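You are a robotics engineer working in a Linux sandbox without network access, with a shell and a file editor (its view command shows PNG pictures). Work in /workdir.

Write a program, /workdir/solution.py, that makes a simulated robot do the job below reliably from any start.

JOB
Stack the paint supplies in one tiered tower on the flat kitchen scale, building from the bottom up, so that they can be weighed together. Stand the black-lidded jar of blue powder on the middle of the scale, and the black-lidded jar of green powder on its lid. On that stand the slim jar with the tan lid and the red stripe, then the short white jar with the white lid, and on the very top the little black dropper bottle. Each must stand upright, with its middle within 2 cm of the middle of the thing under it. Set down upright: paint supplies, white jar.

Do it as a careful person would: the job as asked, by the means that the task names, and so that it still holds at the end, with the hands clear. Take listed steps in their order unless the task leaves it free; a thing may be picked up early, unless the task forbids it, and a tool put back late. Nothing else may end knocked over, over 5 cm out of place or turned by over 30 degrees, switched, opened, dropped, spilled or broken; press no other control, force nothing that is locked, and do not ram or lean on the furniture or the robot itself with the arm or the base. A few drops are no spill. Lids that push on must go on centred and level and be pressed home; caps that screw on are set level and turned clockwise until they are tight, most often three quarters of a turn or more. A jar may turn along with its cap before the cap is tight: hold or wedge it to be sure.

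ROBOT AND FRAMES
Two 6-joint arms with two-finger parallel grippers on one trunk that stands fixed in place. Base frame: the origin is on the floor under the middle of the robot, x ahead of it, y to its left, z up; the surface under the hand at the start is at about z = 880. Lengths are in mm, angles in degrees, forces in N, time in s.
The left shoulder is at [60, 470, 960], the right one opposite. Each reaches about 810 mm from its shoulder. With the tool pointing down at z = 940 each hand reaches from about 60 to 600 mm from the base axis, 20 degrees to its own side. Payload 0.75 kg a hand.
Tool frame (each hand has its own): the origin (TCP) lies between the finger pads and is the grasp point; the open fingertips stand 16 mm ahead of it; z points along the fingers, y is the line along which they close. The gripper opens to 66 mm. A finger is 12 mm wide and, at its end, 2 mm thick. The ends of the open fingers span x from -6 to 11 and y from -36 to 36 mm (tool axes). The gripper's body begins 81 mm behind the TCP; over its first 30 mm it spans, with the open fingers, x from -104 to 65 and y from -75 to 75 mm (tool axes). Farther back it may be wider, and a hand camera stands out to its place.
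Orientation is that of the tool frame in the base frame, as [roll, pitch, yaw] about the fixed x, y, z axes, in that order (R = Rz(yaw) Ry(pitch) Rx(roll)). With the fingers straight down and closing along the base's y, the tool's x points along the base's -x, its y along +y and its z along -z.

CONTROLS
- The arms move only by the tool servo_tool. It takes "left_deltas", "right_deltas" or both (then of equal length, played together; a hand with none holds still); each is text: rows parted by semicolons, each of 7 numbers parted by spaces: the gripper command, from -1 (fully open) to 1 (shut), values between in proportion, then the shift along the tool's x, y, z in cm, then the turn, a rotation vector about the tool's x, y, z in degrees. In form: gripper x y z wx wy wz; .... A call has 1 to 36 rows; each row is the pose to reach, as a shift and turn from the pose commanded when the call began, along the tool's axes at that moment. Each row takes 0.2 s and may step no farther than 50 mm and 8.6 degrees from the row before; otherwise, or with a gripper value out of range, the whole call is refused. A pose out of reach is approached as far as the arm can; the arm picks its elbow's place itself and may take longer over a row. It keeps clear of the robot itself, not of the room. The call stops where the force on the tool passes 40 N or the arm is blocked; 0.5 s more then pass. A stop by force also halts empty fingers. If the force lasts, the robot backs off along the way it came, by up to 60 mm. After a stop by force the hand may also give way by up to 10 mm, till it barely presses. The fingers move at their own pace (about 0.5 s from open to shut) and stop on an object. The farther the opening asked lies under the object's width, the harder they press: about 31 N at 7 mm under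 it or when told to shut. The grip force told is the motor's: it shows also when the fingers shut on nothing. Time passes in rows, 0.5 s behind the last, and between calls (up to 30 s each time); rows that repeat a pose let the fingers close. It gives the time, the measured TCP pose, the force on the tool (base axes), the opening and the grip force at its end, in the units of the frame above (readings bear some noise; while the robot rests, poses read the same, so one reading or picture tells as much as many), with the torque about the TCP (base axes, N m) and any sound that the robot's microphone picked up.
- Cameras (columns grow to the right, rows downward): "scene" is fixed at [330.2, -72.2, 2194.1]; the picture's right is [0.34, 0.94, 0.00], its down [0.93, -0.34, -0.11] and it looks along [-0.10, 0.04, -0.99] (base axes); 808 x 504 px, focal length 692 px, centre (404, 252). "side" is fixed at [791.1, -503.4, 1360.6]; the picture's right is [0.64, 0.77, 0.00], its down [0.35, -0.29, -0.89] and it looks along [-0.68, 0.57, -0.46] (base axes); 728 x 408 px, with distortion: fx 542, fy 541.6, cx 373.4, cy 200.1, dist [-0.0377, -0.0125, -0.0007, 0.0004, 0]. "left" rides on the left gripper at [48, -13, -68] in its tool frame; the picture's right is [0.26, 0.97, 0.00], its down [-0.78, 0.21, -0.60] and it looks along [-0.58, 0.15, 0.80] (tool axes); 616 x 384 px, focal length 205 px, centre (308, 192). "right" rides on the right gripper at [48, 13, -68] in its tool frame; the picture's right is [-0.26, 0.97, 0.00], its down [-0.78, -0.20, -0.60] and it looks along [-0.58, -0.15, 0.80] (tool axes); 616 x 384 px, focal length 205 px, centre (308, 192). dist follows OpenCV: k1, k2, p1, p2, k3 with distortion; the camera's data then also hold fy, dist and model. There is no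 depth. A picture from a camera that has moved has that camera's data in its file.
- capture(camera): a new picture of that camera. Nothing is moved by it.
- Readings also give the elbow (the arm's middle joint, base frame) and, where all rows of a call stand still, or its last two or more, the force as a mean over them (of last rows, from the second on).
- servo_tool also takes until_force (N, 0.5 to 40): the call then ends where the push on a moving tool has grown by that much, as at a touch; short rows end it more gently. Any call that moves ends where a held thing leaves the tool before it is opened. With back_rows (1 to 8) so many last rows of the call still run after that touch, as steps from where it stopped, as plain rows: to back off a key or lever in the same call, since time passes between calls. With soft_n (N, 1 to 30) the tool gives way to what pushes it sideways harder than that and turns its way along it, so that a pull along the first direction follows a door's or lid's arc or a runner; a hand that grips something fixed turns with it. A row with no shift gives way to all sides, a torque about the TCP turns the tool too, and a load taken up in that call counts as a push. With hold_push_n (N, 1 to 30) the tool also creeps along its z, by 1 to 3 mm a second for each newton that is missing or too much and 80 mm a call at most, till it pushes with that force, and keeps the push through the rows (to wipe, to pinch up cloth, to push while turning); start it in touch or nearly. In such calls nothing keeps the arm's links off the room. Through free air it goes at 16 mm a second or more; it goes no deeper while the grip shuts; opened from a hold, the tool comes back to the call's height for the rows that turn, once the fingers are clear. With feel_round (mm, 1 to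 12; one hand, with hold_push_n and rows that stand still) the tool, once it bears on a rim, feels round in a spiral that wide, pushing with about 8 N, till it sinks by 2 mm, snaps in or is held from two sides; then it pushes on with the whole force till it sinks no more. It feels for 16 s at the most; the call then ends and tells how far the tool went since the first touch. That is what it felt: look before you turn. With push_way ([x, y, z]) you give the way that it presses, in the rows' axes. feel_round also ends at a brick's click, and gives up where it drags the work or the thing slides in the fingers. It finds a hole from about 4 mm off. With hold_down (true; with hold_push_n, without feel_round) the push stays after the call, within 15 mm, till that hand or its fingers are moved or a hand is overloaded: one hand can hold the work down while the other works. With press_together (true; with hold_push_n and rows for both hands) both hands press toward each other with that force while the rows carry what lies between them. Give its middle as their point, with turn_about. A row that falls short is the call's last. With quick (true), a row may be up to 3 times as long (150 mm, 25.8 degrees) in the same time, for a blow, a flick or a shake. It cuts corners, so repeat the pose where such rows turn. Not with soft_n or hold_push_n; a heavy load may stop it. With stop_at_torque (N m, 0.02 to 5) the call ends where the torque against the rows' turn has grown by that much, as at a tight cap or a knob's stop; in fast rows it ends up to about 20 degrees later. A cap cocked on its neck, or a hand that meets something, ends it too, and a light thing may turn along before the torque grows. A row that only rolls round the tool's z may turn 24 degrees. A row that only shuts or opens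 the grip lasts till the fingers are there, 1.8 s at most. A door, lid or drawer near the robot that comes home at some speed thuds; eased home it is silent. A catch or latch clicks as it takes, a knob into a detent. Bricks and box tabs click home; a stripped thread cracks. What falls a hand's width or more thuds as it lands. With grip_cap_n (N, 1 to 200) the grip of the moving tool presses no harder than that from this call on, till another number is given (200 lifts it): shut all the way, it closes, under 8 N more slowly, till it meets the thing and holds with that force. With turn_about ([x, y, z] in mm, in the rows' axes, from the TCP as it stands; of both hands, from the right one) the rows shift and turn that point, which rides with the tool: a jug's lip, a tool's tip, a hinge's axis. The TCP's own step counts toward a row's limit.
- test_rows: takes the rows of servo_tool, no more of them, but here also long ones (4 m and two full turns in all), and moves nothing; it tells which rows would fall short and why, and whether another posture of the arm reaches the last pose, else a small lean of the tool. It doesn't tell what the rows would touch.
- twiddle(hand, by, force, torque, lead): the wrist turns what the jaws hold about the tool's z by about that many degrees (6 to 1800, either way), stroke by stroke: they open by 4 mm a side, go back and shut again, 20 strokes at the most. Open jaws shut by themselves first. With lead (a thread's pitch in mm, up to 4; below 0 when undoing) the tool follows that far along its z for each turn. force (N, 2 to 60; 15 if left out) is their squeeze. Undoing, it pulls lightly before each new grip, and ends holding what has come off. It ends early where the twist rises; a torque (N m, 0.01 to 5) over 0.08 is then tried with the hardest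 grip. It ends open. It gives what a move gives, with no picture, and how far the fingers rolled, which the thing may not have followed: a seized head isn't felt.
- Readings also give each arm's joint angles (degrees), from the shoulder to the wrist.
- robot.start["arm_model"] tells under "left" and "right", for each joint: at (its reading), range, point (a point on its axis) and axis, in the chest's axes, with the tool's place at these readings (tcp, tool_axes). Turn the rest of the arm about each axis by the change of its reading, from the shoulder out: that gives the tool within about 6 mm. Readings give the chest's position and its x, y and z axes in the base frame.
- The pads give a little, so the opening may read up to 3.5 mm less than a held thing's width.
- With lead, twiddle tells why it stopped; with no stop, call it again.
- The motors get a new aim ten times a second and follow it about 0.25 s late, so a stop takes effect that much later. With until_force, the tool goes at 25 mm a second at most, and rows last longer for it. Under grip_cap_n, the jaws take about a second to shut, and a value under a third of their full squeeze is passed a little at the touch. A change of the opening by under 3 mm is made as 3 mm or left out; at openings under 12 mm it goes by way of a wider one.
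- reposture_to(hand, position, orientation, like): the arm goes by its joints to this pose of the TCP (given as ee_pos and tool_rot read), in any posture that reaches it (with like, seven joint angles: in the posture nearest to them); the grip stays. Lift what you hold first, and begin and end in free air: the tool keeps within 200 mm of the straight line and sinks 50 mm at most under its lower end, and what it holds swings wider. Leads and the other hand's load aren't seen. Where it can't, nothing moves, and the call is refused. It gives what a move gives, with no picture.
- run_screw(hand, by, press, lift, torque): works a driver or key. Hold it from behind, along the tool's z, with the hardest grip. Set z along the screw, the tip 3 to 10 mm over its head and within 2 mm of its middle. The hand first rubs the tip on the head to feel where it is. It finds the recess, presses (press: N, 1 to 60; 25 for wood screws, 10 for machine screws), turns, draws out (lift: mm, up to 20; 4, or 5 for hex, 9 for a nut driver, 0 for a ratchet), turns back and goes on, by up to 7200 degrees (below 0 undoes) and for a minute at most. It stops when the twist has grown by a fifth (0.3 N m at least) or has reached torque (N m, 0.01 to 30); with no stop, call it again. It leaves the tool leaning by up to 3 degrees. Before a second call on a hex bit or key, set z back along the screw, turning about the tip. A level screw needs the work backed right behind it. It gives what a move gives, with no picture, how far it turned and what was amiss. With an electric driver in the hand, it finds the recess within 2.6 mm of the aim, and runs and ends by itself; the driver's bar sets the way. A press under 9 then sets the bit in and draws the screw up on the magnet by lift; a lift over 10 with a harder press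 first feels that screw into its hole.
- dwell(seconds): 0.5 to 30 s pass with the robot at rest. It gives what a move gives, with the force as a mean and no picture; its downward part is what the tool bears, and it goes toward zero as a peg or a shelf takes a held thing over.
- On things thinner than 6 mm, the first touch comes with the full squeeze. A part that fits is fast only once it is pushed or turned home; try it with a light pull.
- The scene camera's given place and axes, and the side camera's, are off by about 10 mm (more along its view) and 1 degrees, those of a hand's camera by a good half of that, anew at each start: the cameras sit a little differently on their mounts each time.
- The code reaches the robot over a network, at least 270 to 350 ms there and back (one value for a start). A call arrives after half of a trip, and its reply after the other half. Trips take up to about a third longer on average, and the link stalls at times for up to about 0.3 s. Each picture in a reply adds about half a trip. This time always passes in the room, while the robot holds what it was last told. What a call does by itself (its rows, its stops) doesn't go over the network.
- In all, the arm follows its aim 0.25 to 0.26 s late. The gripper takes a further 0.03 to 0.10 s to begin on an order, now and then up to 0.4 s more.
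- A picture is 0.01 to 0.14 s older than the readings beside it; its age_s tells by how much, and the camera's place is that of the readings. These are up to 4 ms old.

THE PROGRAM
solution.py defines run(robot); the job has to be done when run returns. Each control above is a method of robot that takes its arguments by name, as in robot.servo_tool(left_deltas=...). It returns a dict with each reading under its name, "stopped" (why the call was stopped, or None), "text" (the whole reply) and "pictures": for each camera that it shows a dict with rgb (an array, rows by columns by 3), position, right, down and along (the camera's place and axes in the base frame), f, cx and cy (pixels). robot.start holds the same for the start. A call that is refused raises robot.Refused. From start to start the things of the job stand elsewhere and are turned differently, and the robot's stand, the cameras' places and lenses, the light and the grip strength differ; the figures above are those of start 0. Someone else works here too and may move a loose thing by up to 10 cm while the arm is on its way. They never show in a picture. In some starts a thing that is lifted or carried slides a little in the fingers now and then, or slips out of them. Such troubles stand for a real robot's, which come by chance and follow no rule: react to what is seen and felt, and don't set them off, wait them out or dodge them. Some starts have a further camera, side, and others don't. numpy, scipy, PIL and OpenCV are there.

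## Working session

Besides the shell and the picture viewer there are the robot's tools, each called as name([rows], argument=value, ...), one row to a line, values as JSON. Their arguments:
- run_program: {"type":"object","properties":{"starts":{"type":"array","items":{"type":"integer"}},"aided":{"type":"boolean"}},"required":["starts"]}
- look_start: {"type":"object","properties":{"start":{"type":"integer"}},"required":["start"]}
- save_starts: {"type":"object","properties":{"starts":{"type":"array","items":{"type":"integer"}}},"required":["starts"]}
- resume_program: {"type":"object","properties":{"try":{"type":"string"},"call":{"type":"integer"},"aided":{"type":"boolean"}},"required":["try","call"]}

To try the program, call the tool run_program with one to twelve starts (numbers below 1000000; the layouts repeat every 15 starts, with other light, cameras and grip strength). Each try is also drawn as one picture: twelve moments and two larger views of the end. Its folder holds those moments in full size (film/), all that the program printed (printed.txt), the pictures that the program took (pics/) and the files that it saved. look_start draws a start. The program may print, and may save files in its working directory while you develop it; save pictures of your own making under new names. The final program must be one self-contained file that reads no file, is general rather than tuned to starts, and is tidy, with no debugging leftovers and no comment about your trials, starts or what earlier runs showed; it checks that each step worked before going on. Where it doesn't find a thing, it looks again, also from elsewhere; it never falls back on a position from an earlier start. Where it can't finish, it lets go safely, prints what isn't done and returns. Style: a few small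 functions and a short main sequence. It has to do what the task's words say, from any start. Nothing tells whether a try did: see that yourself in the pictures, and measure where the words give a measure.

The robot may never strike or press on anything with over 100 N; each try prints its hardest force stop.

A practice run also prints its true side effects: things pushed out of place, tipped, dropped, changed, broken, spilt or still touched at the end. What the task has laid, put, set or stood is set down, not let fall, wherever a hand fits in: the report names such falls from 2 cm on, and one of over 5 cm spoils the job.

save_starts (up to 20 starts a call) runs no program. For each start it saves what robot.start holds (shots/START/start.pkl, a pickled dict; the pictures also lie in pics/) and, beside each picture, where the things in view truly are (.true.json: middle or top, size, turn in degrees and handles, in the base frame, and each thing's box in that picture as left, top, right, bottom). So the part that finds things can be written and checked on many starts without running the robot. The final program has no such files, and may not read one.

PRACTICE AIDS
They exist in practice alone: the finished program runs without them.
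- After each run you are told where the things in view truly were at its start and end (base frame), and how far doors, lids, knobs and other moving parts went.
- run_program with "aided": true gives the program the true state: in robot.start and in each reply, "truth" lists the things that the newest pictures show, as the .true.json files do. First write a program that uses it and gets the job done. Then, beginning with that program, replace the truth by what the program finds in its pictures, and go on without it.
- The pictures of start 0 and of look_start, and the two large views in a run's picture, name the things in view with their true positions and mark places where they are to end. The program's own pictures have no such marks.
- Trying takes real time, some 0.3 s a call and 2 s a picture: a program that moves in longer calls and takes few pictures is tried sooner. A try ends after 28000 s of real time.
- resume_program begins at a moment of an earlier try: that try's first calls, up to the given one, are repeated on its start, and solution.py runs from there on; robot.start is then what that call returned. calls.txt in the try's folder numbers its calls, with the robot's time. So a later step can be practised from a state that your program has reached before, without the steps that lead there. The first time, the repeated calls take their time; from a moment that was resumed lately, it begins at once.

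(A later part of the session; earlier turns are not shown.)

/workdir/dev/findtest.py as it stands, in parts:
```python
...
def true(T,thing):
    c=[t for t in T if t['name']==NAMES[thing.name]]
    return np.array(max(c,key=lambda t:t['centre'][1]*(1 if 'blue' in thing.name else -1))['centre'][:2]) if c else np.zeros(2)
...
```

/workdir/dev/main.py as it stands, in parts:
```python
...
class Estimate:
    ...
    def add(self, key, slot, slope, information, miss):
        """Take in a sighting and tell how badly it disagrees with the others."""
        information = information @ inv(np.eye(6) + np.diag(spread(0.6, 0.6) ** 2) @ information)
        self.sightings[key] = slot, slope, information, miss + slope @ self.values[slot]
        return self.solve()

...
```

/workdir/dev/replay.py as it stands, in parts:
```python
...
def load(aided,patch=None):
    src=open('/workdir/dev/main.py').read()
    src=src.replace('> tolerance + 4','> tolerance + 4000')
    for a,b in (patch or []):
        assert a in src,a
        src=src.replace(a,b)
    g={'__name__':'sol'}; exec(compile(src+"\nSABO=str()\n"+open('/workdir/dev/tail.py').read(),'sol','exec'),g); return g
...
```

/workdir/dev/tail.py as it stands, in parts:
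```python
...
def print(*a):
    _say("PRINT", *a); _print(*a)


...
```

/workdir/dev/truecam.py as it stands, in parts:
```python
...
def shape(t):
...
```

run_program(starts=[56,57,58,59,60,61], aided=false)

```text
start 56: the program ran to its end; ended at 295 s after 173 calls; force stops 0; side effects: none; picture: runs/027_start56/film.png
truly, at the start (base frame, mm): powder paint jar middle [323.0, 368.0, 923.0], turned 105.0 degrees; kitchen scale middle [380.0, 50.0, 889.0], turned -90.0 degrees; powder paint jar middle [418.0, -136.0, 923.0], turned -58.0 degrees; lid middle [323.0, 368.0, 962.0], turned 105.0 degrees; pigment jar middle [353.0, -248.0, 921.0], turned -92.0 degrees; lid middle [418.0, -136.0, 962.0], turned -59.0 degrees; glitter jar middle [460.0, 220.0, 897.0], turned -90.0 degrees; lid middle [353.0, -248.0, 962.0], turned -92.0 degrees; scent dropper middle [400.0, 330.0, 902.0], turned -90.0 degrees; lid middle [460.0, 220.0, 913.0], turned -90.0 degrees; dropper cap middle [400.0, 330.0, 928.0], turned -90.0 degrees; kitchen scale tare button middle [294.0, -5.0, 899.0], slid to -0.0 (shut 0.0, open 2.0); teaspoon middle [485.0, -470.0, 887.0], turned -82.0 degrees; locking forceps middle [544.0, 92.0, 886.0], turned -76.0 degrees; jig middle [532.0, -450.0, 887.0], turned -85.0 degrees; forceps ring handle middle [556.0, 114.0, 885.0], turned to 0.0 degrees (shut 0.0, open 24.0)
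truly, at the end (base frame, mm): powder paint jar middle [381.0, 50.0, 941.0], turned 73.0 degrees; kitchen scale middle [380.0, 50.0, 889.0], turned -90.0 degrees; powder paint jar middle [383.0, 50.0, 1030.0], turned -33.0 degrees; lid middle [381.0, 50.0, 980.0], turned 73.0 degrees; pigment jar middle [383.0, 48.0, 1118.0], turned -71.0 degrees; lid middle [383.0, 50.0, 1069.0], turned -33.0 degrees; glitter jar middle [383.0, 48.0, 1180.0], turned -111.0 degrees; lid middle [383.0, 48.0, 1159.0], turned -71.0 degrees; scent dropper middle [381.0, 49.0, 1223.0], turned -118.0 degrees; lid middle [383.0, 48.0, 1196.0], turned -111.0 degrees; dropper cap middle [381.0, 49.0, 1249.0], turned -118.0 degrees; teaspoon middle [485.0, -470.0, 887.0], turned -82.0 degrees; kitchen scale tare button middle [294.0, -5.0, 899.0], slid to -0.0 (shut 0.0, open 2.0); bead string middle [535.0, 385.0, 896.0], turned -89.0 degrees; bead string middle [536.0, 394.0, 896.0], turned -89.0 degrees; bead string middle [535.0, 381.0, 888.0], turned -89.0 degrees
truly, parts that move: kitchen scale tare button slides from 0 (shut) to 2 (open) mm: -0 at the start, -0 to -0 on the way, -0 at the end; forceps ring handle turns from 0 (shut) to 24 (open) degrees: 0 at the start, 0 to 0 on the way, 0 at the end; powder box latch turns from 0 (shut) to 115 (open) degrees: 115 at the start, 115 to 115 on the way, 115 at the end; gas valve knob turns from 0 (shut) to 180 (open) degrees: 90 at the start, 90 to 90 on the way, 90 at the end; igniter button slides from 0 (shut) to 5 (open) mm: -0 at the start, -0 to -0 on the way, -0 at the end
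The tower is complete.

start 57: the program ran to its end; ended at 277 s after 173 calls; force stops 0; side effects: none; picture: runs/027_start57/film.png
truly, at the start (base frame, mm): powder paint jar middle [387.0, 363.0, 923.0], turned -49.0 degrees; kitchen scale middle [417.0, 37.0, 889.0], turned -103.0 degrees; powder paint jar middle [494.0, -135.0, 923.0], turned 70.0 degrees; lid middle [387.0, 363.0, 962.0], turned -49.0 degrees; pigment jar middle [382.0, -164.0, 921.0], turned -92.0 degrees; lid middle [494.0, -135.0, 962.0], turned 70.0 degrees; glitter jar middle [510.0, 220.0, 897.0], turned -90.0 degrees; lid middle [382.0, -164.0, 962.0], turned -92.0 degrees; scent dropper middle [450.0, 330.0, 902.0], turned -90.0 degrees; lid middle [510.0, 220.0, 913.0], turned -90.0 degrees; dropper cap middle [450.0, 330.0, 928.0], turned -90.0 degrees; kitchen scale tare button middle [321.0, 2.0, 899.0], slid to -0.0 (shut 0.0, open 2.0); teaspoon middle [535.0, -470.0, 887.0], turned -82.0 degrees; jig middle [582.0, -450.0, 887.0], turned -85.0 degrees; bronze powder box lid middle [350.0, -750.0, 881.0], turned -90.0 degrees; jig middle [589.0, -517.0, 887.0], turned -81.0 degrees
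truly, at the end (base frame, mm): powder paint jar middle [418.0, 33.0, 941.0], turned -81.0 degrees; kitchen scale middle [417.0, 37.0, 889.0], turned -103.0 degrees; powder paint jar middle [417.0, 31.0, 1030.0], turned 85.0 degrees; lid middle [418.0, 33.0, 980.0], turned -81.0 degrees; pigment jar middle [415.0, 28.0, 1118.0], turned -80.0 degrees; lid middle [417.0, 31.0, 1069.0], turned 85.0 degrees; glitter jar middle [417.0, 27.0, 1180.0], turned -111.0 degrees; lid middle [415.0, 28.0, 1159.0], turned -80.0 degrees; scent dropper middle [416.0, 30.0, 1223.0], turned -127.0 degrees; lid middle [417.0, 27.0, 1196.0], turned -111.0 degrees; dropper cap middle [416.0, 30.0, 1249.0], turned -127.0 degrees; kitchen scale tare button middle [321.0, 2.0, 899.0], slid to -0.0 (shut 0.0, open 2.0)
truly, parts that move: kitchen scale tare button slides from 0 (shut) to 2 (open) mm: -0 at the start, -0 to -0 on the way, -0 at the end; forceps ring handle turns from 0 (shut) to 24 (open) degrees: 0 at the start, 0 to 0 on the way, 0 at the end; powder box latch turns from 0 (shut) to 115 (open) degrees: 115 at the start, 115 to 115 on the way, 115 at the end; gas valve knob turns from 0 (shut) to 180 (open) degrees: 90 at the start, 90 to 90 on the way, 90 at the end; igniter button slides from 0 (shut) to 5 (open) mm: -0 at the start, -0 to -0 on the way, -0 at the end
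The tower is complete.

start 58: the program ran to its end; ended at 296 s after 179 calls; force stops 0; side effects: none; picture: runs/027_start58/film.png
truly, at the start (base frame, mm): powder paint jar middle [331.0, 239.0, 923.0], turned 35.0 degrees; kitchen scale middle [341.0, -37.0, 889.0], turned 89.0 degrees; powder paint jar middle [383.0, -187.0, 923.0], turned 9.0 degrees; lid middle [331.0, 239.0, 962.0], turned 35.0 degrees; pigment jar middle [335.0, -270.0, 921.0], turned 171.0 degrees; lid middle [383.0, -187.0, 962.0], turned 9.0 degrees; glitter jar middle [460.0, 170.0, 897.0], turned -90.0 degrees; lid middle [335.0, -270.0, 962.0], turned 171.0 degrees; scent dropper middle [400.0, 280.0, 902.0], turned -90.0 degrees; lid middle [460.0, 170.0, 913.0], turned -90.0 degrees; dropper cap middle [400.0, 280.0, 928.0], turned -90.0 degrees; kitchen scale tare button middle [428.0, 16.0, 899.0], slid to -0.0 (shut 0.0, open 2.0); gas valve knob middle [611.0, -232.0, 1076.0], turned to 90.0 degrees (shut 0.0, open 180.0); igniter button middle [612.0, -269.0, 1096.0], slid to -0.0 (shut 0.0, open 5.0); gas torch middle [619.0, -262.0, 1109.0], turned -75.0 degrees; locking forceps middle [544.0, 42.0, 886.0], turned -76.0 degrees
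truly, at the end (base frame, mm): powder paint jar middle [343.0, -34.0, 941.0], turned 15.0 degrees; kitchen scale middle [341.0, -37.0, 889.0], turned 89.0 degrees; powder paint jar middle [345.0, -34.0, 1030.0], turned 29.0 degrees; lid middle [343.0, -34.0, 980.0], turned 15.0 degrees; pigment jar middle [345.0, -36.0, 1118.0], turned -168.0 degrees; lid middle [345.0, -34.0, 1069.0], turned 29.0 degrees; glitter jar middle [346.0, -35.0, 1180.0], turned -116.0 degrees; lid middle [345.0, -36.0, 1159.0], turned -168.0 degrees; scent dropper middle [345.0, -33.0, 1223.0], turned -121.0 degrees; lid middle [346.0, -35.0, 1196.0], turned -116.0 degrees; dropper cap middle [345.0, -33.0, 1249.0], turned -121.0 degrees; bead string middle [535.0, 335.0, 896.0], turned -89.0 degrees; bead string middle [536.0, 344.0, 896.0], turned -89.0 degrees; skirt collar pack middle [535.0, 396.0, 897.0], turned -89.0 degrees; bead string middle [535.0, 331.0, 888.0], turned -89.0 degrees; bead string middle [537.0, 349.0, 888.0], turned -89.0 degrees
truly, parts that move: kitchen scale tare button slides from 0 (shut) to 2 (open) mm: -0 at the start, -0 to -0 on the way, -0 at the end; gas valve knob turns from 0 (shut) to 180 (open) degrees: 90 at the start, 90 to 90 on the way, 90 at the end; igniter button slides from 0 (shut) to 5 (open) mm: -0 at the start, -0 to -0 on the way, -0 at the end; forceps ring handle turns from 0 (shut) to 24 (open) degrees: 0 at the start, 0 to 0 on the way, 0 at the end; powder box latch turns from 0 (shut) to 115 (open) degrees: 115 at the start, 115 to 115 on the way, 115 at the end
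The tower is complete.

start 59: the program ran to its end; ended at 298 s after 179 calls; force stops 0; side effects: none; picture: runs/027_start59/film.png
truly, at the start (base frame, mm): powder paint jar middle [242.0, 108.0, 923.0], turned -145.0 degrees; kitchen scale middle [403.0, -61.0, 889.0], turned 178.0 degrees; powder paint jar middle [416.0, -238.0, 923.0], turned 53.0 degrees; lid middle [242.0, 108.0, 962.0], turned -145.0 degrees; pigment jar middle [262.0, -183.0, 921.0], turned 45.0 degrees; lid middle [416.0, -238.0, 962.0], turned 53.0 degrees; glitter jar middle [460.0, 120.0, 897.0], turned -90.0 degrees; lid middle [262.0, -183.0, 962.0], turned 45.0 degrees; scent dropper middle [400.0, 230.0, 902.0], turned -90.0 degrees; lid middle [460.0, 120.0, 913.0], turned -90.0 degrees; kitchen scale tare button middle [351.0, 27.0, 899.0], slid to -0.0 (shut 0.0, open 2.0); dropper cap middle [400.0, 230.0, 928.0], turned -90.0 degrees; gas valve knob middle [610.0, -282.0, 1076.0], turned to 90.0 degrees (shut 0.0, open 180.0); igniter button middle [612.0, -319.0, 1096.0], slid to -0.0 (shut 0.0, open 5.0); gas torch middle [619.0, -312.0, 1109.0], turned -75.0 degrees; jig middle [582.0, -114.0, 889.0], turned -76.0 degrees
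truly, at the end (base frame, mm): powder paint jar middle [404.0, -60.0, 941.0], turned -137.0 degrees; kitchen scale middle [403.0, -61.0, 889.0], turned 178.0 degrees; powder paint jar middle [406.0, -59.0, 1030.0], turned 69.0 degrees; lid middle [404.0, -60.0, 980.0], turned -137.0 degrees; pigment jar middle [405.0, -57.0, 1118.0], turned 40.0 degrees; lid middle [406.0, -59.0, 1069.0], turned 69.0 degrees; glitter jar middle [406.0, -57.0, 1180.0], turned -107.0 degrees; lid middle [405.0, -57.0, 1159.0], turned 40.0 degrees; scent dropper middle [404.0, -56.0, 1223.0], turned -111.0 degrees; lid middle [406.0, -57.0, 1196.0], turned -107.0 degrees; dropper cap middle [404.0, -56.0, 1249.0], turned -111.0 degrees; kitchen scale tare button middle [351.0, 27.0, 899.0], slid to -0.0 (shut 0.0, open 2.0); skirt collar pack middle [535.0, 346.0, 897.0], turned -89.0 degrees; skirt collar pack middle [534.0, 396.0, 897.0], turned -89.0 degrees; bead string middle [536.0, 294.0, 896.0], turned -89.0 degrees; bead string middle [535.0, 285.0, 896.0], turned -89.0 degrees
truly, parts that move: kitchen scale tare button slides from 0 (shut) to 2 (open) mm: -0 at the start, -0 to -0 on the way, -0 at the end; gas valve knob turns from 0 (shut) to 180 (open) degrees: 90 at the start, 90 to 90 on the way, 90 at the end; igniter button slides from 0 (shut) to 5 (open) mm: -0 at the start, -0 to -0 on the way, -0 at the end; forceps ring handle turns from 0 (shut) to 24 (open) degrees: 0 at the start, 0 to 0 on the way, 0 at the end; powder box latch turns from 0 (shut) to 115 (open) degrees: 115 at the start, 115 to 115 on the way, 115 at the end; microwave door turns from 0 (shut) to 100 (open) degrees: 0 at the start, 0 to 0 on the way, 0 at the end
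The tower is complete.

start 60: the program ran to its end; ended at 277 s after 165 calls; force stops 0; side effects: none; picture: runs/027_start60/film.png
truly, at the start (base frame, mm): powder paint jar middle [292.0, 265.0, 923.0], turned 95.0 degrees; kitchen scale middle [343.0, -24.0, 889.0], turned -105.0 degrees; powder paint jar middle [397.0, -263.0, 923.0], turned -108.0 degrees; lid middle [292.0, 265.0, 962.0], turned 95.0 degrees; pigment jar middle [271.0, -280.0, 921.0], turned 112.0 degrees; lid middle [397.0, -263.0, 962.0], turned -108.0 degrees; glitter jar middle [460.0, 120.0, 897.0], turned -90.0 degrees; lid middle [271.0, -280.0, 962.0], turned 112.0 degrees; scent dropper middle [400.0, 230.0, 902.0], turned -90.0 degrees; lid middle [460.0, 120.0, 913.0], turned -90.0 degrees; kitchen scale tare button middle [246.0, -55.0, 899.0], slid to -0.0 (shut 0.0, open 2.0); dropper cap middle [400.0, 230.0, 928.0], turned -90.0 degrees; locking forceps middle [544.0, -8.0, 886.0], turned -76.0 degrees; forceps ring handle middle [556.0, 13.0, 885.0], turned to 0.0 degrees (shut 0.0, open 24.0); gas valve knob middle [610.0, -282.0, 1076.0], turned to 90.0 degrees (shut 0.0, open 180.0); bead string middle [535.0, 285.0, 896.0], turned -89.0 degrees
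truly, at the end (base frame, mm): powder paint jar middle [344.0, -26.0, 941.0], turned 76.0 degrees; kitchen scale middle [343.0, -24.0, 889.0], turned -105.0 degrees; powder paint jar middle [344.0, -28.0, 1030.0], turned -82.0 degrees; lid middle [344.0, -26.0, 980.0], turned 76.0 degrees; pigment jar middle [343.0, -28.0, 1118.0], turned 128.0 degrees; lid middle [344.0, -28.0, 1069.0], turned -82.0 degrees; glitter jar middle [343.0, -29.0, 1180.0], turned -109.0 degrees; lid middle [343.0, -28.0, 1159.0], turned 128.0 degrees; scent dropper middle [341.0, -27.0, 1223.0], turned -115.0 degrees; lid middle [343.0, -29.0, 1196.0], turned -109.0 degrees; kitchen scale tare button middle [246.0, -55.0, 899.0], slid to -0.0 (shut 0.0, open 2.0); dropper cap middle [341.0, -27.0, 1249.0], turned -115.0 degrees; skirt collar pack middle [535.0, 346.0, 897.0], turned -89.0 degrees; skirt collar pack middle [534.0, 396.0, 897.0], turned -89.0 degrees; bead string middle [536.0, 294.0, 896.0], turned -89.0 degrees; bead string middle [535.0, 285.0, 896.0], turned -89.0 degrees
truly, parts that move: kitchen scale tare button slides from 0 (shut) to 2 (open) mm: -0 at the start, -0 to -0 on the way, -0 at the end; forceps ring handle turns from 0 (shut) to 24 (open) degrees: 0 at the start, 0 to 0 on the way, 0 at the end; gas valve knob turns from 0 (shut) to 180 (open) degrees: 90 at the start, 90 to 90 on the way, 90 at the end; bead box lid turns from 0 (shut) to 110 (open) degrees: -0 at the start, -0 to -0 on the way, -0 at the end; powder box latch turns from 0 (shut) to 115 (open) degrees: 115 at the start, -0 to 115 on the way, -0 at the end; igniter button slides from 0 (shut) to 5 (open) mm: -0 at the start, -0 to -0 on the way, -0 at the end; microwave door turns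 from 0 (shut) to 100 (open) degrees: 0 at the start, 0 to 0 on the way, 0 at the end
The tower is complete.

start 61: the program ran to its end; ended at 294 s after 173 calls; force stops 0; side effects: none; picture: runs/027_start61/film.png
truly, at the start (base frame, mm): powder paint jar middle [256.0, 303.0, 923.0], turned -121.0 degrees; kitchen scale middle [406.0, 15.0, 889.0], turned -1.0 degrees; powder paint jar middle [322.0, -145.0, 923.0], turned 9.0 degrees; lid middle [256.0, 303.0, 962.0], turned -121.0 degrees; pigment jar middle [249.0, -165.0, 921.0], turned -153.0 degrees; lid middle [322.0, -145.0, 962.0], turned 9.0 degrees; glitter jar middle [460.0, 220.0, 897.0], turned -90.0 degrees; lid middle [249.0, -165.0, 962.0], turned -152.0 degrees; scent dropper middle [400.0, 330.0, 902.0], turned -90.0 degrees; lid middle [460.0, 220.0, 913.0], turned -90.0 degrees; dropper cap middle [400.0, 330.0, 928.0], turned -90.0 degrees; teaspoon middle [485.0, -470.0, 887.0], turned -82.0 degrees; jig middle [532.0, -450.0, 887.0], turned -85.0 degrees; jig middle [539.0, -517.0, 887.0], turned -81.0 degrees; locking forceps middle [544.0, 92.0, 886.0], turned -76.0 degrees; forceps ring handle middle [556.0, 114.0, 885.0], turned to 0.0 degrees (shut 0.0, open 24.0)
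truly, at the end (base frame, mm): powder paint jar middle [407.0, 12.0, 941.0], turned -130.0 degrees; kitchen scale middle [406.0, 15.0, 889.0], turned -1.0 degrees; powder paint jar middle [408.0, 16.0, 1030.0], turned 24.0 degrees; lid middle [407.0, 12.0, 980.0], turned -130.0 degrees; pigment jar middle [406.0, 18.0, 1118.0], turned -158.0 degrees; lid middle [408.0, 16.0, 1069.0], turned 24.0 degrees; glitter jar middle [406.0, 18.0, 1180.0], turned -117.0 degrees; lid middle [406.0, 18.0, 1159.0], turned -158.0 degrees; scent dropper middle [404.0, 19.0, 1223.0], turned -117.0 degrees; lid middle [406.0, 18.0, 1196.0], turned -117.0 degrees; teaspoon middle [485.0, -470.0, 887.0], turned -82.0 degrees; dropper cap middle [404.0, 19.0, 1249.0], turned -117.0 degrees; bead string middle [535.0, 385.0, 896.0], turned -89.0 degrees; bead string middle [536.0, 394.0, 896.0], turned -89.0 degrees; bead string middle [535.0, 381.0, 888.0], turned -89.0 degrees; bead string middle [537.0, 390.0, 888.0], turned -89.0 degrees
truly, parts that move: forceps ring handle turns from 0 (shut) to 24 (open) degrees: 0 at the start, 0 to 0 on the way, 0 at the end; kitchen scale tare button slides from 0 (shut) to 2 (open) mm: -0 at the start, -0 to -0 on the way, -0 at the end; powder box latch turns from 0 (shut) to 115 (open) degrees: 115 at the start, 115 to 115 on the way, 115 at the end; gas valve knob turns from 0 (shut) to 180 (open) degrees: 90 at the start, 90 to 90 on the way, 90 at the end; igniter button slides from 0 (shut) to 5 (open) mm: -0 at the start, -0 to -0 on the way, -0 at the end
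The tower is complete.
```

```bash
cd /workdir; python - <<'E'
import json,glob
for s in (0,8):
    seen=set()
    for f in glob.glob(f'shots/{s}/pics/*.true.json'):
        for t in json.load(open(f))['things']:
            if 'box' in t['name'] or 'latch' in t['name']:
                k=(t['name'],tuple(t['centre']))
                if k not in seen: seen.add(k); print(s,f.split('/')[-1],{k:v for k,v in t.items()})
E
ls runs/027_start60 runs/027_start60/film; ls runs/027_start60/pics | head -8; ls runs/027_start60/pics | wc -l; head -5 runs/027_start60/calls.txt | cut -c1-200
```

```text
runs/027_start60:
calls.txt
film
film.png
pics
printed.txt
solution.py

runs/027_start60/film:
00_0s.png
01_28s.png
02_48s.png
03_71s.png
04_90s.png
05_109s.png
06_129s.png
07_155s.png
08_179s.png
09_219s.png
10_256s.png
11_277s.png
000_left.json
000_left.png
000_right.json
000_right.png
000_scene.json
000_scene.png
000_side.json
000_side.png
166
1 2.6 s reposture_to
2 5.2 s reposture_to
3 5.6 s capture
4 6.2 s capture
5 6.7 s capture
```

View /workdir/runs/027_start60/film.png

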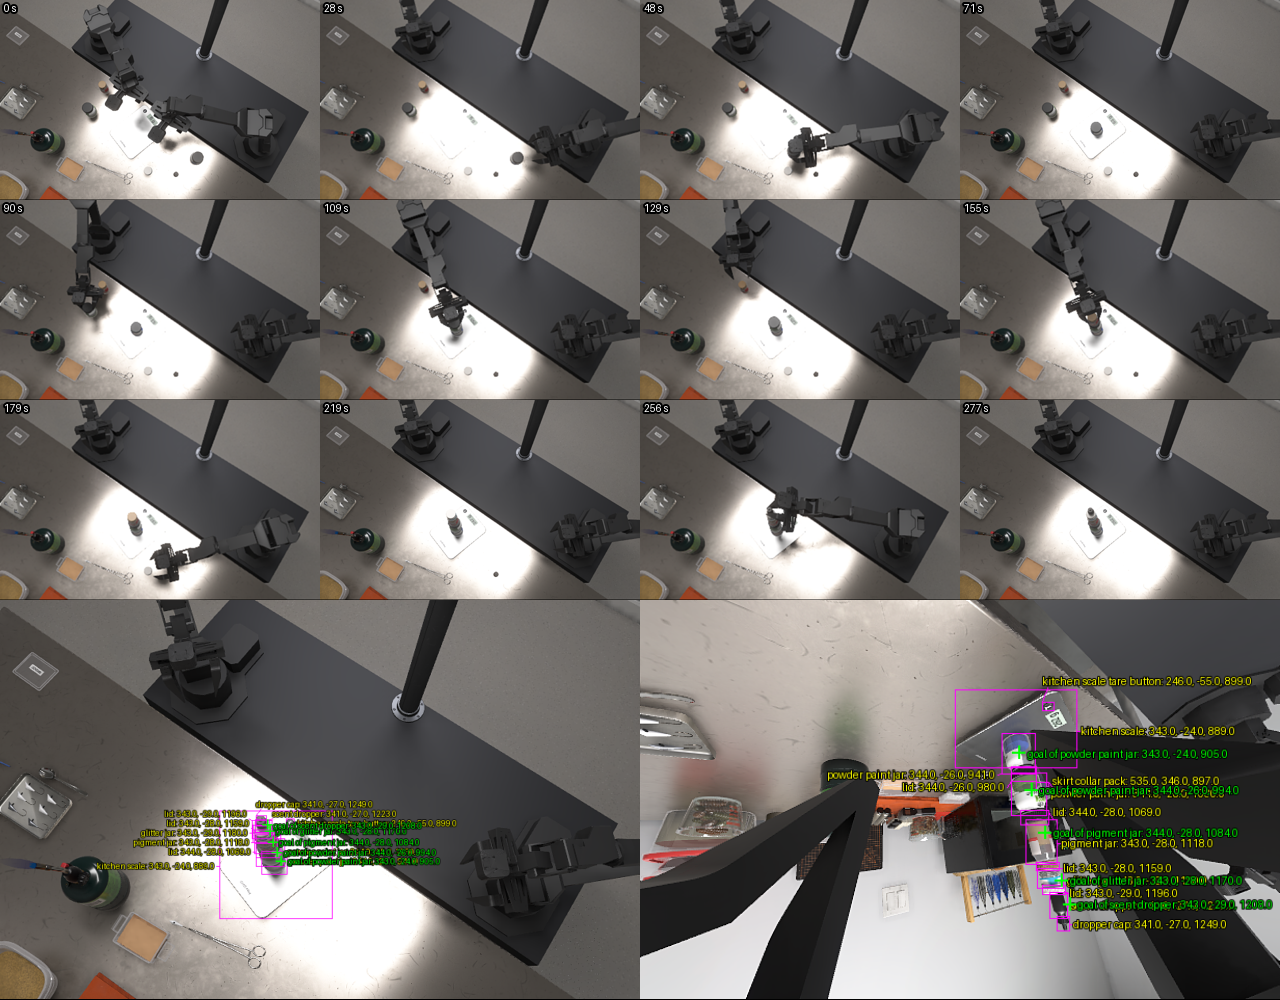

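```bash
cd /workdir && python - <<'E'
import json,glob,cv2,numpy as np
R='runs/027_start60'
fs=sorted(glob.glob(R+'/film/*.png'))
im=[cv2.imread(f) for f in fs]; print(im[0].shape)
h,w=im[0].shape[:2]; cx,cy=int(69/320*w),int(169/200*h)
crops=[cv2.resize(i[cy-45:cy+45,cx-45:cx+45],None,fx=3,fy=3,interpolation=cv2.INTER_CUBIC) for i in im]
cv2.imwrite('dev/m1.png',np.vstack([np.hstack(crops[k:k+4]) for k in (0,4,8)]))
j=json.load(open(R+'/pics/000_scene.json')); print({k:j[k] for k in j if k in('position','f','cx','cy')})
A=np.array([j['right'],j['down'],j['along']]).T; ray=A@[(cx-j['cx'])/j['f'],(cy-j['cy'])/j['f'],1]; P=np.array(j['position']); box=P+ray*(890-P[2])/ray[2]; print('box',box.round())
d=[]
for f in sorted(glob.glob(R+'/pics/*_right.json')+glob.glob(R+'/pics/*_left.json')):
    p=np.array(json.load(open(f))['position']); d.append((round(np.linalg.norm(p-box)),f.split('/')[-1],p.round().tolist()))
print(sorted(d)[:3])
E
grep -rh "latch" -l runs 2>/dev/null | head -3; grep -l latch shots/*/pics/*.true.json | head -3
```

```text
(400, 640, 3)
{'position': [496.3, 198.6, 2153.4], 'f': 692.4, 'cx': 404.0, 'cy': 252.0}
box [ 590. -340.  890.]
[(287, '059_right.json', [324.0, -294.0, 988.0]), (297, '055_right.json', [319.0, -296.0, 1006.0]), (311, '052_right.json', [313.0, -300.0, 1028.0])]
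runs/018_start31/log.pkl
runs/023_start14/log.pkl
runs/022_start8/log.pkl
```

View /workdir/dev/m1.png

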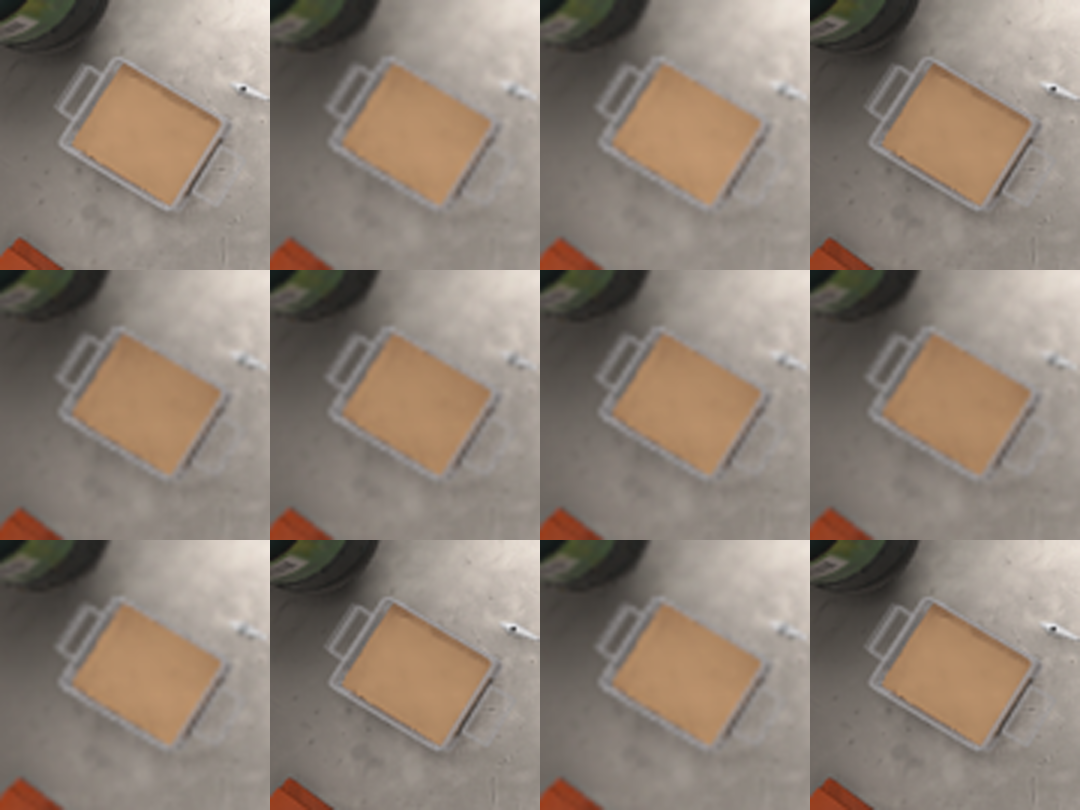

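```bash
cd /workdir && python - <<'E'
import json,glob,pickle,numpy as np
R='runs/027_start60'
j=json.load(open(R+'/pics/000_scene.json')); cx,cy=69/320*808,169/200*504
A=np.array([j['right'],j['down'],j['along']]).T; ray=A@[(cx-j['cx'])/j['f'],(cy-j['cy'])/j['f'],1]; P=np.array(j['position']); box=P+ray*(890-P[2])/ray[2]; print('box',box.round())
d=[]
for f in sorted(glob.glob(R+'/pics/*_right.json')+glob.glob(R+'/pics/*_left.json')):
    p=np.array(json.load(open(f))['position']); d.append((round(np.linalg.norm(p-box)),f.split('/')[-1]))
print(sorted(d)[:3])
for run in ('018_start31','023_start14','022_start8'):
    seen={}
    for n,kw,r in pickle.load(open(f'runs/{run}/log.pkl','rb')):
        if isinstance(r,dict):
            for t in r.get('truth') or []:
                if 'latch' in t['name']: seen.setdefault((t['name'],tuple(t['centre'])),set()).add(t.get('now'))
    print(run,seen)
E
```

```text
box [ 668. -180.  890.]
[(376, '059_right.json'), (385, '055_right.json'), (399, '052_right.json')]
018_start31 {('powder box latch', (645.0, 1.0, 891.0)): {115.0}}
023_start14 {('powder box latch', (645.0, -99.0, 891.0)): {115.0}, ('powder box latch', (659.0, -230.0, 891.0)): {115.0}}
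022_start8 {('powder box latch', (644.0, -49.0, 891.0)): {115.0}, ('powder box latch', (659.0, -180.0, 891.0)): {115.0}}
```

run_program(starts=[62,63,64,65,66,67], aided=false)

```text
start 62: the program ran to its end; ended at 287 s after 179 calls; force stops 0; side effects: none; picture: runs/028_start62/film.png
truly, at the start (base frame, mm): powder paint jar middle [363.0, 250.0, 923.0], turned -50.0 degrees; kitchen scale middle [380.0, 50.0, 889.0], turned -90.0 degrees; powder paint jar middle [415.0, -91.0, 923.0], turned -88.0 degrees; lid middle [363.0, 250.0, 962.0], turned -50.0 degrees; pigment jar middle [391.0, -204.0, 921.0], turned 88.0 degrees; lid middle [415.0, -91.0, 962.0], turned -88.0 degrees; glitter jar middle [460.0, 220.0, 897.0], turned -90.0 degrees; lid middle [391.0, -204.0, 962.0], turned 88.0 degrees; scent dropper middle [400.0, 330.0, 902.0], turned -90.0 degrees; lid middle [460.0, 220.0, 913.0], turned -90.0 degrees; kitchen scale tare button middle [294.0, -5.0, 899.0], slid to -0.0 (shut 0.0, open 2.0); dropper cap middle [400.0, 330.0, 928.0], turned -90.0 degrees; gas valve knob middle [611.0, -182.0, 1076.0], turned to 90.0 degrees (shut 0.0, open 180.0); locking forceps middle [544.0, 92.0, 886.0], turned -76.0 degrees; igniter button middle [612.0, -219.0, 1096.0], slid to -0.0 (shut 0.0, open 5.0); gas torch middle [619.0, -212.0, 1109.0], turned -75.0 degrees
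truly, at the end (base frame, mm): powder paint jar middle [381.0, 53.0, 941.0], turned -66.0 degrees; kitchen scale middle [380.0, 50.0, 889.0], turned -90.0 degrees; powder paint jar middle [381.0, 53.0, 1030.0], turned -77.0 degrees; lid middle [381.0, 53.0, 980.0], turned -66.0 degrees; pigment jar middle [381.0, 49.0, 1118.0], turned 106.0 degrees; lid middle [381.0, 53.0, 1069.0], turned -77.0 degrees; glitter jar middle [381.0, 48.0, 1180.0], turned -111.0 degrees; lid middle [381.0, 49.0, 1159.0], turned 106.0 degrees; scent dropper middle [379.0, 52.0, 1223.0], turned -121.0 degrees; lid middle [381.0, 48.0, 1196.0], turned -111.0 degrees; dropper cap middle [379.0, 52.0, 1249.0], turned -121.0 degrees; kitchen scale tare button middle [294.0, -5.0, 899.0], slid to -0.0 (shut 0.0, open 2.0); bead string middle [535.0, 385.0, 896.0], turned -89.0 degrees; teaspoon middle [485.0, -470.0, 887.0], turned -82.0 degrees; bead string middle [536.0, 394.0, 896.0], turned -89.0 degrees; bead string middle [535.0, 381.0, 888.0], turned -89.0 degrees
truly, parts that move: kitchen scale tare button slides from 0 (shut) to 2 (open) mm: -0 at the start, -0 to -0 on the way, -0 at the end; gas valve knob turns from 0 (shut) to 180 (open) degrees: 90 at the start, 90 to 90 on the way, 90 at the end; igniter button slides from 0 (shut) to 5 (open) mm: -0 at the start, -0 to -0 on the way, -0 at the end; forceps ring handle turns from 0 (shut) to 24 (open) degrees: 0 at the start, 0 to 0 on the way, 0 at the end; powder box latch turns from 0 (shut) to 115 (open) degrees: 115 at the start, 115 to 115 on the way, 115 at the end
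The tower is complete.

start 63: the program ran to its end; ended at 278 s after 168 calls; force stops 0; side effects: none; picture: runs/028_start63/film.png
truly, at the start (base frame, mm): powder paint jar middle [306.0, 321.0, 923.0], turned 59.0 degrees; kitchen scale middle [380.0, 50.0, 889.0], turned -90.0 degrees; powder paint jar middle [379.0, -96.0, 923.0], turned -94.0 degrees; lid middle [306.0, 321.0, 962.0], turned 59.0 degrees; pigment jar middle [259.0, -109.0, 921.0], turned -100.0 degrees; lid middle [379.0, -96.0, 962.0], turned -94.0 degrees; glitter jar middle [460.0, 220.0, 897.0], turned -90.0 degrees; lid middle [259.0, -109.0, 962.0], turned -100.0 degrees; scent dropper middle [400.0, 330.0, 902.0], turned -90.0 degrees; lid middle [460.0, 220.0, 913.0], turned -90.0 degrees; kitchen scale tare button middle [294.0, -5.0, 899.0], slid to -0.0 (shut 0.0, open 2.0); dropper cap middle [400.0, 330.0, 928.0], turned -90.0 degrees; gas valve knob middle [611.0, -182.0, 1076.0], turned to 90.0 degrees (shut 0.0, open 180.0); locking forceps middle [544.0, 92.0, 886.0], turned -76.0 degrees; igniter button middle [612.0, -219.0, 1096.0], slid to -0.0 (shut 0.0, open 5.0); gas torch middle [619.0, -212.0, 1109.0], turned -75.0 degrees
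truly, at the end (base frame, mm): powder paint jar middle [380.0, 48.0, 941.0], turned 37.0 degrees; kitchen scale middle [380.0, 50.0, 889.0], turned -90.0 degrees; powder paint jar middle [381.0, 49.0, 1030.0], turned -87.0 degrees; lid middle [380.0, 48.0, 980.0], turned 37.0 degrees; pigment jar middle [379.0, 50.0, 1118.0], turned -104.0 degrees; lid middle [381.0, 49.0, 1069.0], turned -87.0 degrees; glitter jar middle [379.0, 50.0, 1180.0], turned -110.0 degrees; lid middle [379.0, 50.0, 1159.0], turned -104.0 degrees; scent dropper middle [375.0, 55.0, 1223.0], turned -107.0 degrees; lid middle [379.0, 50.0, 1196.0], turned -110.0 degrees; dropper cap middle [375.0, 55.0, 1249.0], turned -107.0 degrees; kitchen scale tare button middle [294.0, -5.0, 899.0], slid to -0.0 (shut 0.0, open 2.0); teaspoon middle [485.0, -470.0, 887.0], turned -82.0 degrees; bead string middle [535.0, 385.0, 896.0], turned -89.0 degrees; bead string middle [536.0, 394.0, 896.0], turned -89.0 degrees; bead string middle [537.0, 399.0, 888.0], turned -89.0 degrees
truly, parts that move: kitchen scale tare button slides from 0 (shut) to 2 (open) mm: -0 at the start, -0 to -0 on the way, -0 at the end; gas valve knob turns from 0 (shut) to 180 (open) degrees: 90 at the start, 90 to 90 on the way, 90 at the end; igniter button slides from 0 (shut) to 5 (open) mm: -0 at the start, -0 to -0 on the way, -0 at the end; bead box lid turns from 0 (shut) to 110 (open) degrees: -0 at the start, -0 to -0 on the way, -0 at the end; forceps ring handle turns from 0 (shut) to 24 (open) degrees: 0 at the start, 0 to 0 on the way, 0 at the end; powder box latch turns from 0 (shut) to 115 (open) degrees: 115 at the start, 115 to 115 on the way, 115 at the end
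The tower is complete.

start 64: the program ran to its end; ended at 363 s after 219 calls; force stops 0; side effects: none; picture: runs/028_start64/film.png
truly, at the start (base frame, mm): powder paint jar middle [241.0, 123.0, 923.0], turned 7.0 degrees; kitchen scale middle [380.0, -50.0, 889.0], turned -90.0 degrees; powder paint jar middle [354.0, -187.0, 923.0], turned 126.0 degrees; lid middle [241.0, 123.0, 962.0], turned 7.0 degrees; pigment jar middle [263.0, -377.0, 921.0], turned -143.0 degrees; lid middle [354.0, -187.0, 962.0], turned 126.0 degrees; glitter jar middle [460.0, 120.0, 897.0], turned -90.0 degrees; lid middle [263.0, -377.0, 962.0], turned -143.0 degrees; scent dropper middle [400.0, 230.0, 902.0], turned -90.0 degrees; lid middle [460.0, 120.0, 913.0], turned -90.0 degrees; kitchen scale tare button middle [294.0, -105.0, 899.0], slid to -0.0 (shut 0.0, open 2.0); dropper cap middle [400.0, 230.0, 928.0], turned -90.0 degrees; gas valve knob middle [610.0, -282.0, 1076.0], turned to 90.0 degrees (shut 0.0, open 180.0); igniter button middle [612.0, -319.0, 1096.0], slid to -0.0 (shut 0.0, open 5.0); gas torch middle [619.0, -312.0, 1109.0], turned -75.0 degrees; locking forceps middle [544.0, -8.0, 886.0], turned -76.0 degrees
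truly, at the end (base frame, mm): powder paint jar middle [382.0, -52.0, 941.0], turned 10.0 degrees; kitchen scale middle [380.0, -50.0, 889.0], turned -90.0 degrees; powder paint jar middle [381.0, -51.0, 1030.0], turned 124.0 degrees; lid middle [382.0, -52.0, 980.0], turned 10.0 degrees; pigment jar middle [380.0, -53.0, 1118.0], turned -115.0 degrees; lid middle [381.0, -51.0, 1069.0], turned 124.0 degrees; glitter jar middle [378.0, -53.0, 1180.0], turned -108.0 degrees; lid middle [380.0, -53.0, 1159.0], turned -115.0 degrees; scent dropper middle [375.0, -48.0, 1223.0], turned -115.0 degrees; lid middle [378.0, -53.0, 1196.0], turned -108.0 degrees; kitchen scale tare button middle [294.0, -105.0, 899.0], slid to -0.0 (shut 0.0, open 2.0); dropper cap middle [375.0, -48.0, 1249.0], turned -115.0 degrees; skirt collar pack middle [535.0, 346.0, 897.0], turned -89.0 degrees; skirt collar pack middle [534.0, 396.0, 897.0], turned -89.0 degrees; bead string middle [536.0, 294.0, 896.0], turned -89.0 degrees; bead string middle [535.0, 285.0, 896.0], turned -89.0 degrees
truly, parts that move: kitchen scale tare button slides from 0 (shut) to 2 (open) mm: -0 at the start, -0 to -0 on the way, -0 at the end; gas valve knob turns from 0 (shut) to 180 (open) degrees: 90 at the start, 90 to 90 on the way, 90 at the end; igniter button slides from 0 (shut) to 5 (open) mm: -0 at the start, -0 to -0 on the way, -0 at the end; forceps ring handle turns from 0 (shut) to 24 (open) degrees: 0 at the start, 0 to 0 on the way, 0 at the end; powder box latch turns from 0 (shut) to 115 (open) degrees: 115 at the start, 115 to 115 on the way, 115 at the end
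the green powder jar has slid far in the hand
The tower is complete.

start 65: the program ran to its end; ended at 298 s after 180 calls; force stops 0; side effects: none; picture: runs/028_start65/film.png
truly, at the start (base frame, mm): powder paint jar middle [336.0, 262.0, 923.0], turned 176.0 degrees; kitchen scale middle [364.0, -8.0, 889.0], turned 89.0 degrees; powder paint jar middle [424.0, -168.0, 923.0], turned -165.0 degrees; lid middle [336.0, 262.0, 962.0], turned 176.0 degrees; pigment jar middle [335.0, -220.0, 921.0], turned -170.0 degrees; lid middle [424.0, -168.0, 962.0], turned -165.0 degrees; glitter jar middle [460.0, 170.0, 897.0], turned -90.0 degrees; lid middle [335.0, -220.0, 962.0], turned -170.0 degrees; scent dropper middle [400.0, 280.0, 902.0], turned -90.0 degrees; lid middle [460.0, 170.0, 913.0], turned -90.0 degrees; dropper cap middle [400.0, 280.0, 928.0], turned -90.0 degrees; kitchen scale tare button middle [451.0, 46.0, 899.0], slid to -0.0 (shut 0.0, open 2.0); gas valve knob middle [611.0, -232.0, 1076.0], turned to 90.0 degrees (shut 0.0, open 180.0); locking forceps middle [544.0, 42.0, 886.0], turned -76.0 degrees; forceps ring handle middle [556.0, 63.0, 885.0], turned to 0.0 degrees (shut 0.0, open 24.0); bead string middle [535.0, 335.0, 896.0], turned -89.0 degrees
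truly, at the end (base frame, mm): powder paint jar middle [365.0, -7.0, 941.0], turned 156.0 degrees; kitchen scale middle [364.0, -8.0, 889.0], turned 89.0 degrees; powder paint jar middle [365.0, -8.0, 1030.0], turned -146.0 degrees; lid middle [365.0, -7.0, 980.0], turned 156.0 degrees; pigment jar middle [365.0, -10.0, 1118.0], turned -156.0 degrees; lid middle [365.0, -8.0, 1069.0], turned -146.0 degrees; glitter jar middle [365.0, -10.0, 1180.0], turned -110.0 degrees; lid middle [365.0, -10.0, 1159.0], turned -156.0 degrees; scent dropper middle [364.0, -5.0, 1223.0], turned -115.0 degrees; lid middle [365.0, -10.0, 1196.0], turned -110.0 degrees; dropper cap middle [364.0, -5.0, 1249.0], turned -115.0 degrees; bead string middle [535.0, 335.0, 896.0], turned -89.0 degrees; bead string middle [536.0, 344.0, 896.0], turned -89.0 degrees; skirt collar pack middle [535.0, 396.0, 897.0], turned -89.0 degrees; bead string middle [535.0, 331.0, 888.0], turned -89.0 degrees; bead string middle [537.0, 349.0, 888.0], turned -89.0 degrees
truly, parts that move: kitchen scale tare button slides from 0 (shut) to 2 (open) mm: -0 at the start, -0 to -0 on the way, -0 at the end; gas valve knob turns from 0 (shut) to 180 (open) degrees: 90 at the start, 90 to 90 on the way, 90 at the end; forceps ring handle turns from 0 (shut) to 24 (open) degrees: 0 at the start, 0 to 0 on the way, 0 at the end; igniter button slides from 0 (shut) to 5 (open) mm: -0 at the start, -0 to -0 on the way, -0 at the end; powder box latch turns from 0 (shut) to 115 (open) degrees: 115 at the start, 115 to 115 on the way, 115 at the end
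The tower is complete.

start 66: the program ran to its end; ended at 289 s after 177 calls; force stops 0; side effects: none; picture: runs/028_start66/film.png
truly, at the start (base frame, mm): powder paint jar middle [276.0, 182.0, 923.0], turned 6.0 degrees; kitchen scale middle [323.0, -56.0, 889.0], turned -88.0 degrees; powder paint jar middle [477.0, -202.0, 923.0], turned -71.0 degrees; lid middle [276.0, 182.0, 962.0], turned 6.0 degrees; pigment jar middle [346.0, -218.0, 921.0], turned -48.0 degrees; lid middle [477.0, -202.0, 962.0], turned -71.0 degrees; glitter jar middle [460.0, 170.0, 897.0], turned -90.0 degrees; lid middle [346.0, -218.0, 962.0], turned -48.0 degrees; scent dropper middle [400.0, 280.0, 902.0], turned -90.0 degrees; lid middle [460.0, 170.0, 913.0], turned -90.0 degrees; kitchen scale tare button middle [239.0, -114.0, 899.0], slid to -0.0 (shut 0.0, open 2.0); dropper cap middle [400.0, 280.0, 928.0], turned -90.0 degrees; gas valve knob middle [611.0, -232.0, 1076.0], turned to 90.0 degrees (shut 0.0, open 180.0); locking forceps middle [544.0, 42.0, 886.0], turned -76.0 degrees; igniter button middle [612.0, -269.0, 1096.0], slid to -0.0 (shut 0.0, open 5.0); forceps ring handle middle [556.0, 63.0, 885.0], turned to 0.0 degrees (shut 0.0, open 24.0)
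truly, at the end (base frame, mm): powder paint jar middle [327.0, -58.0, 941.0], turned -4.0 degrees; kitchen scale middle [323.0, -56.0, 889.0], turned -88.0 degrees; powder paint jar middle [327.0, -57.0, 1030.0], turned -56.0 degrees; lid middle [327.0, -58.0, 980.0], turned -4.0 degrees; pigment jar middle [328.0, -56.0, 1118.0], turned -32.0 degrees; lid middle [327.0, -56.0, 1069.0], turned -56.0 degrees; glitter jar middle [329.0, -55.0, 1180.0], turned -115.0 degrees; lid middle [328.0, -56.0, 1159.0], turned -32.0 degrees; scent dropper middle [327.0, -54.0, 1223.0], turned -126.0 degrees; lid middle [329.0, -55.0, 1196.0], turned -115.0 degrees; kitchen scale tare button middle [239.0, -114.0, 899.0], slid to -0.0 (shut 0.0, open 2.0); dropper cap middle [327.0, -54.0, 1249.0], turned -126.0 degrees; bead string middle [535.0, 335.0, 896.0], turned -89.0 degrees; bead string middle [536.0, 344.0, 896.0], turned -89.0 degrees; skirt collar pack middle [535.0, 396.0, 897.0], turned -89.0 degrees; bead string middle [535.0, 331.0, 888.0], turned -89.0 degrees
truly, parts that move: kitchen scale tare button slides from 0 (shut) to 2 (open) mm: -0 at the start, -0 to -0 on the way, -0 at the end; gas valve knob turns from 0 (shut) to 180 (open) degrees: 90 at the start, 90 to 90 on the way, 90 at the end; igniter button slides from 0 (shut) to 5 (open) mm: -0 at the start, -0 to -0 on the way, -0 at the end; forceps ring handle turns from 0 (shut) to 24 (open) degrees: 0 at the start, 0 to 0 on the way, 0 at the end; powder box latch turns from 0 (shut) to 115 (open) degrees: 115 at the start, 115 to 115 on the way, 115 at the end
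The tower is complete.

start 67: the program ran to its end; ended at 293 s after 175 calls; force stops 0; side effects: none; picture: runs/028_start67/film.png
truly, at the start (base frame, mm): powder paint jar middle [411.0, 259.0, 923.0], turned 90.0 degrees; kitchen scale middle [447.0, -19.0, 889.0], turned 23.0 degrees; powder paint jar middle [464.0, -274.0, 923.0], turned 117.0 degrees; lid middle [411.0, 259.0, 962.0], turned 90.0 degrees; pigment jar middle [364.0, -303.0, 921.0], turned 72.0 degrees; lid middle [464.0, -274.0, 962.0], turned 117.0 degrees; glitter jar middle [560.0, 170.0, 897.0], turned -90.0 degrees; lid middle [364.0, -303.0, 962.0], turned 72.0 degrees; scent dropper middle [500.0, 280.0, 902.0], turned -90.0 degrees; lid middle [560.0, 170.0, 913.0], turned -90.0 degrees; dropper cap middle [500.0, 280.0, 928.0], turned -90.0 degrees; kitchen scale tare button middle [531.0, -77.0, 899.0], slid to -0.0 (shut 0.0, open 2.0)
truly, at the end (base frame, mm): powder paint jar middle [446.0, -21.0, 941.0], turned 69.0 degrees; kitchen scale middle [447.0, -19.0, 889.0], turned 23.0 degrees; powder paint jar middle [446.0, -23.0, 1030.0], turned 143.0 degrees; lid middle [446.0, -21.0, 980.0], turned 69.0 degrees; pigment jar middle [445.0, -28.0, 1118.0], turned 93.0 degrees; lid middle [446.0, -23.0, 1069.0], turned 143.0 degrees; glitter jar middle [443.0, -27.0, 1180.0], turned -141.0 degrees; lid middle [444.0, -28.0, 1159.0], turned 93.0 degrees; scent dropper middle [440.0, -23.0, 1223.0], turned -119.0 degrees; lid middle [443.0, -27.0, 1196.0], turned -141.0 degrees; dropper cap middle [439.0, -23.0, 1249.0], turned -119.0 degrees
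truly, parts that move: kitchen scale tare button slides from 0 (shut) to 2 (open) mm: -0 at the start, -0 to -0 on the way, -0 at the end; forceps ring handle turns from 0 (shut) to 24 (open) degrees: 0 at the start, 0 to 0 on the way, 0 at the end; powder box latch turns from 0 (shut) to 115 (open) degrees: 115 at the start, 115 to 115 on the way, 115 at the end; gas valve knob turns from 0 (shut) to 180 (open) degrees: 90 at the start, 90 to 90 on the way, 90 at the end; igniter button slides from 0 (shut) to 5 (open) mm: -0 at the start, -0 to -0 on the way, -0 at the end
The tower is complete.
```

```bash
cd /workdir; cmp solution.py runs/028_start64/solution.py && cmp solution.py runs/027_start56/solution.py && echo same; python - <<'E'
import glob,cv2,numpy as np,json
tiles=[]
for s in range(56,68):
    R=glob.glob(f'runs/02[78]_start{s}')[0]
    f=sorted(glob.glob(R+'/pics/*_right.png'))[-1]
    im=cv2.imread(f)[60:360,270:470]; im=cv2.rotate(im,cv2.ROTATE_180).copy()
    cv2.putText(im,str(s),(3,16),0,.6,(0,255,255),2); tiles.append(im)
cv2.imwrite('dev/m1.png',np.vstack([np.hstack(tiles[:6]),np.hstack(tiles[6:])]))
fs=sorted(glob.glob('runs/028_start64/pics/*_right.png'))
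print([(f.split('/')[-1][:3],np.round(json.load(open(f[:-3]+'json'))['position']).astype(int).tolist()) for f in fs[:26]])
E
```

```text
same
[('000', [257, -169, 1231]), ('006', [116, -388, 1137]), ('012', [141, -409, 1141]), ('054', [140, -409, 1143]), ('057', [254, -264, 1078]), ('059', [266, -250, 1026]), ('061', [273, -240, 989]), ('064', [280, -235, 967]), ('067', [284, -231, 949]), ('070', [283, -232, 1057]), ('077', [147, -290, 1122]), ('080', [269, -279, 1015]), ('081', [269, -279, 1015]), ('083', [270, -278, 1002]), ('085', [269, -279, 1004]), ('090', [271, -278, 1002]), ('093', [209, -328, 1015]), ('101', [116, -389, 1139]), ('103', [236, -308, 1078]), ('106', [250, -294, 1027]), ('108', [259, -284, 988]), ('110', [267, -281, 967]), ('115', [270, -276, 948]), ('117', [268, -275, 1058]), ('119', [334, -229, 1091]), ('122', [319, -107, 1079])]
```

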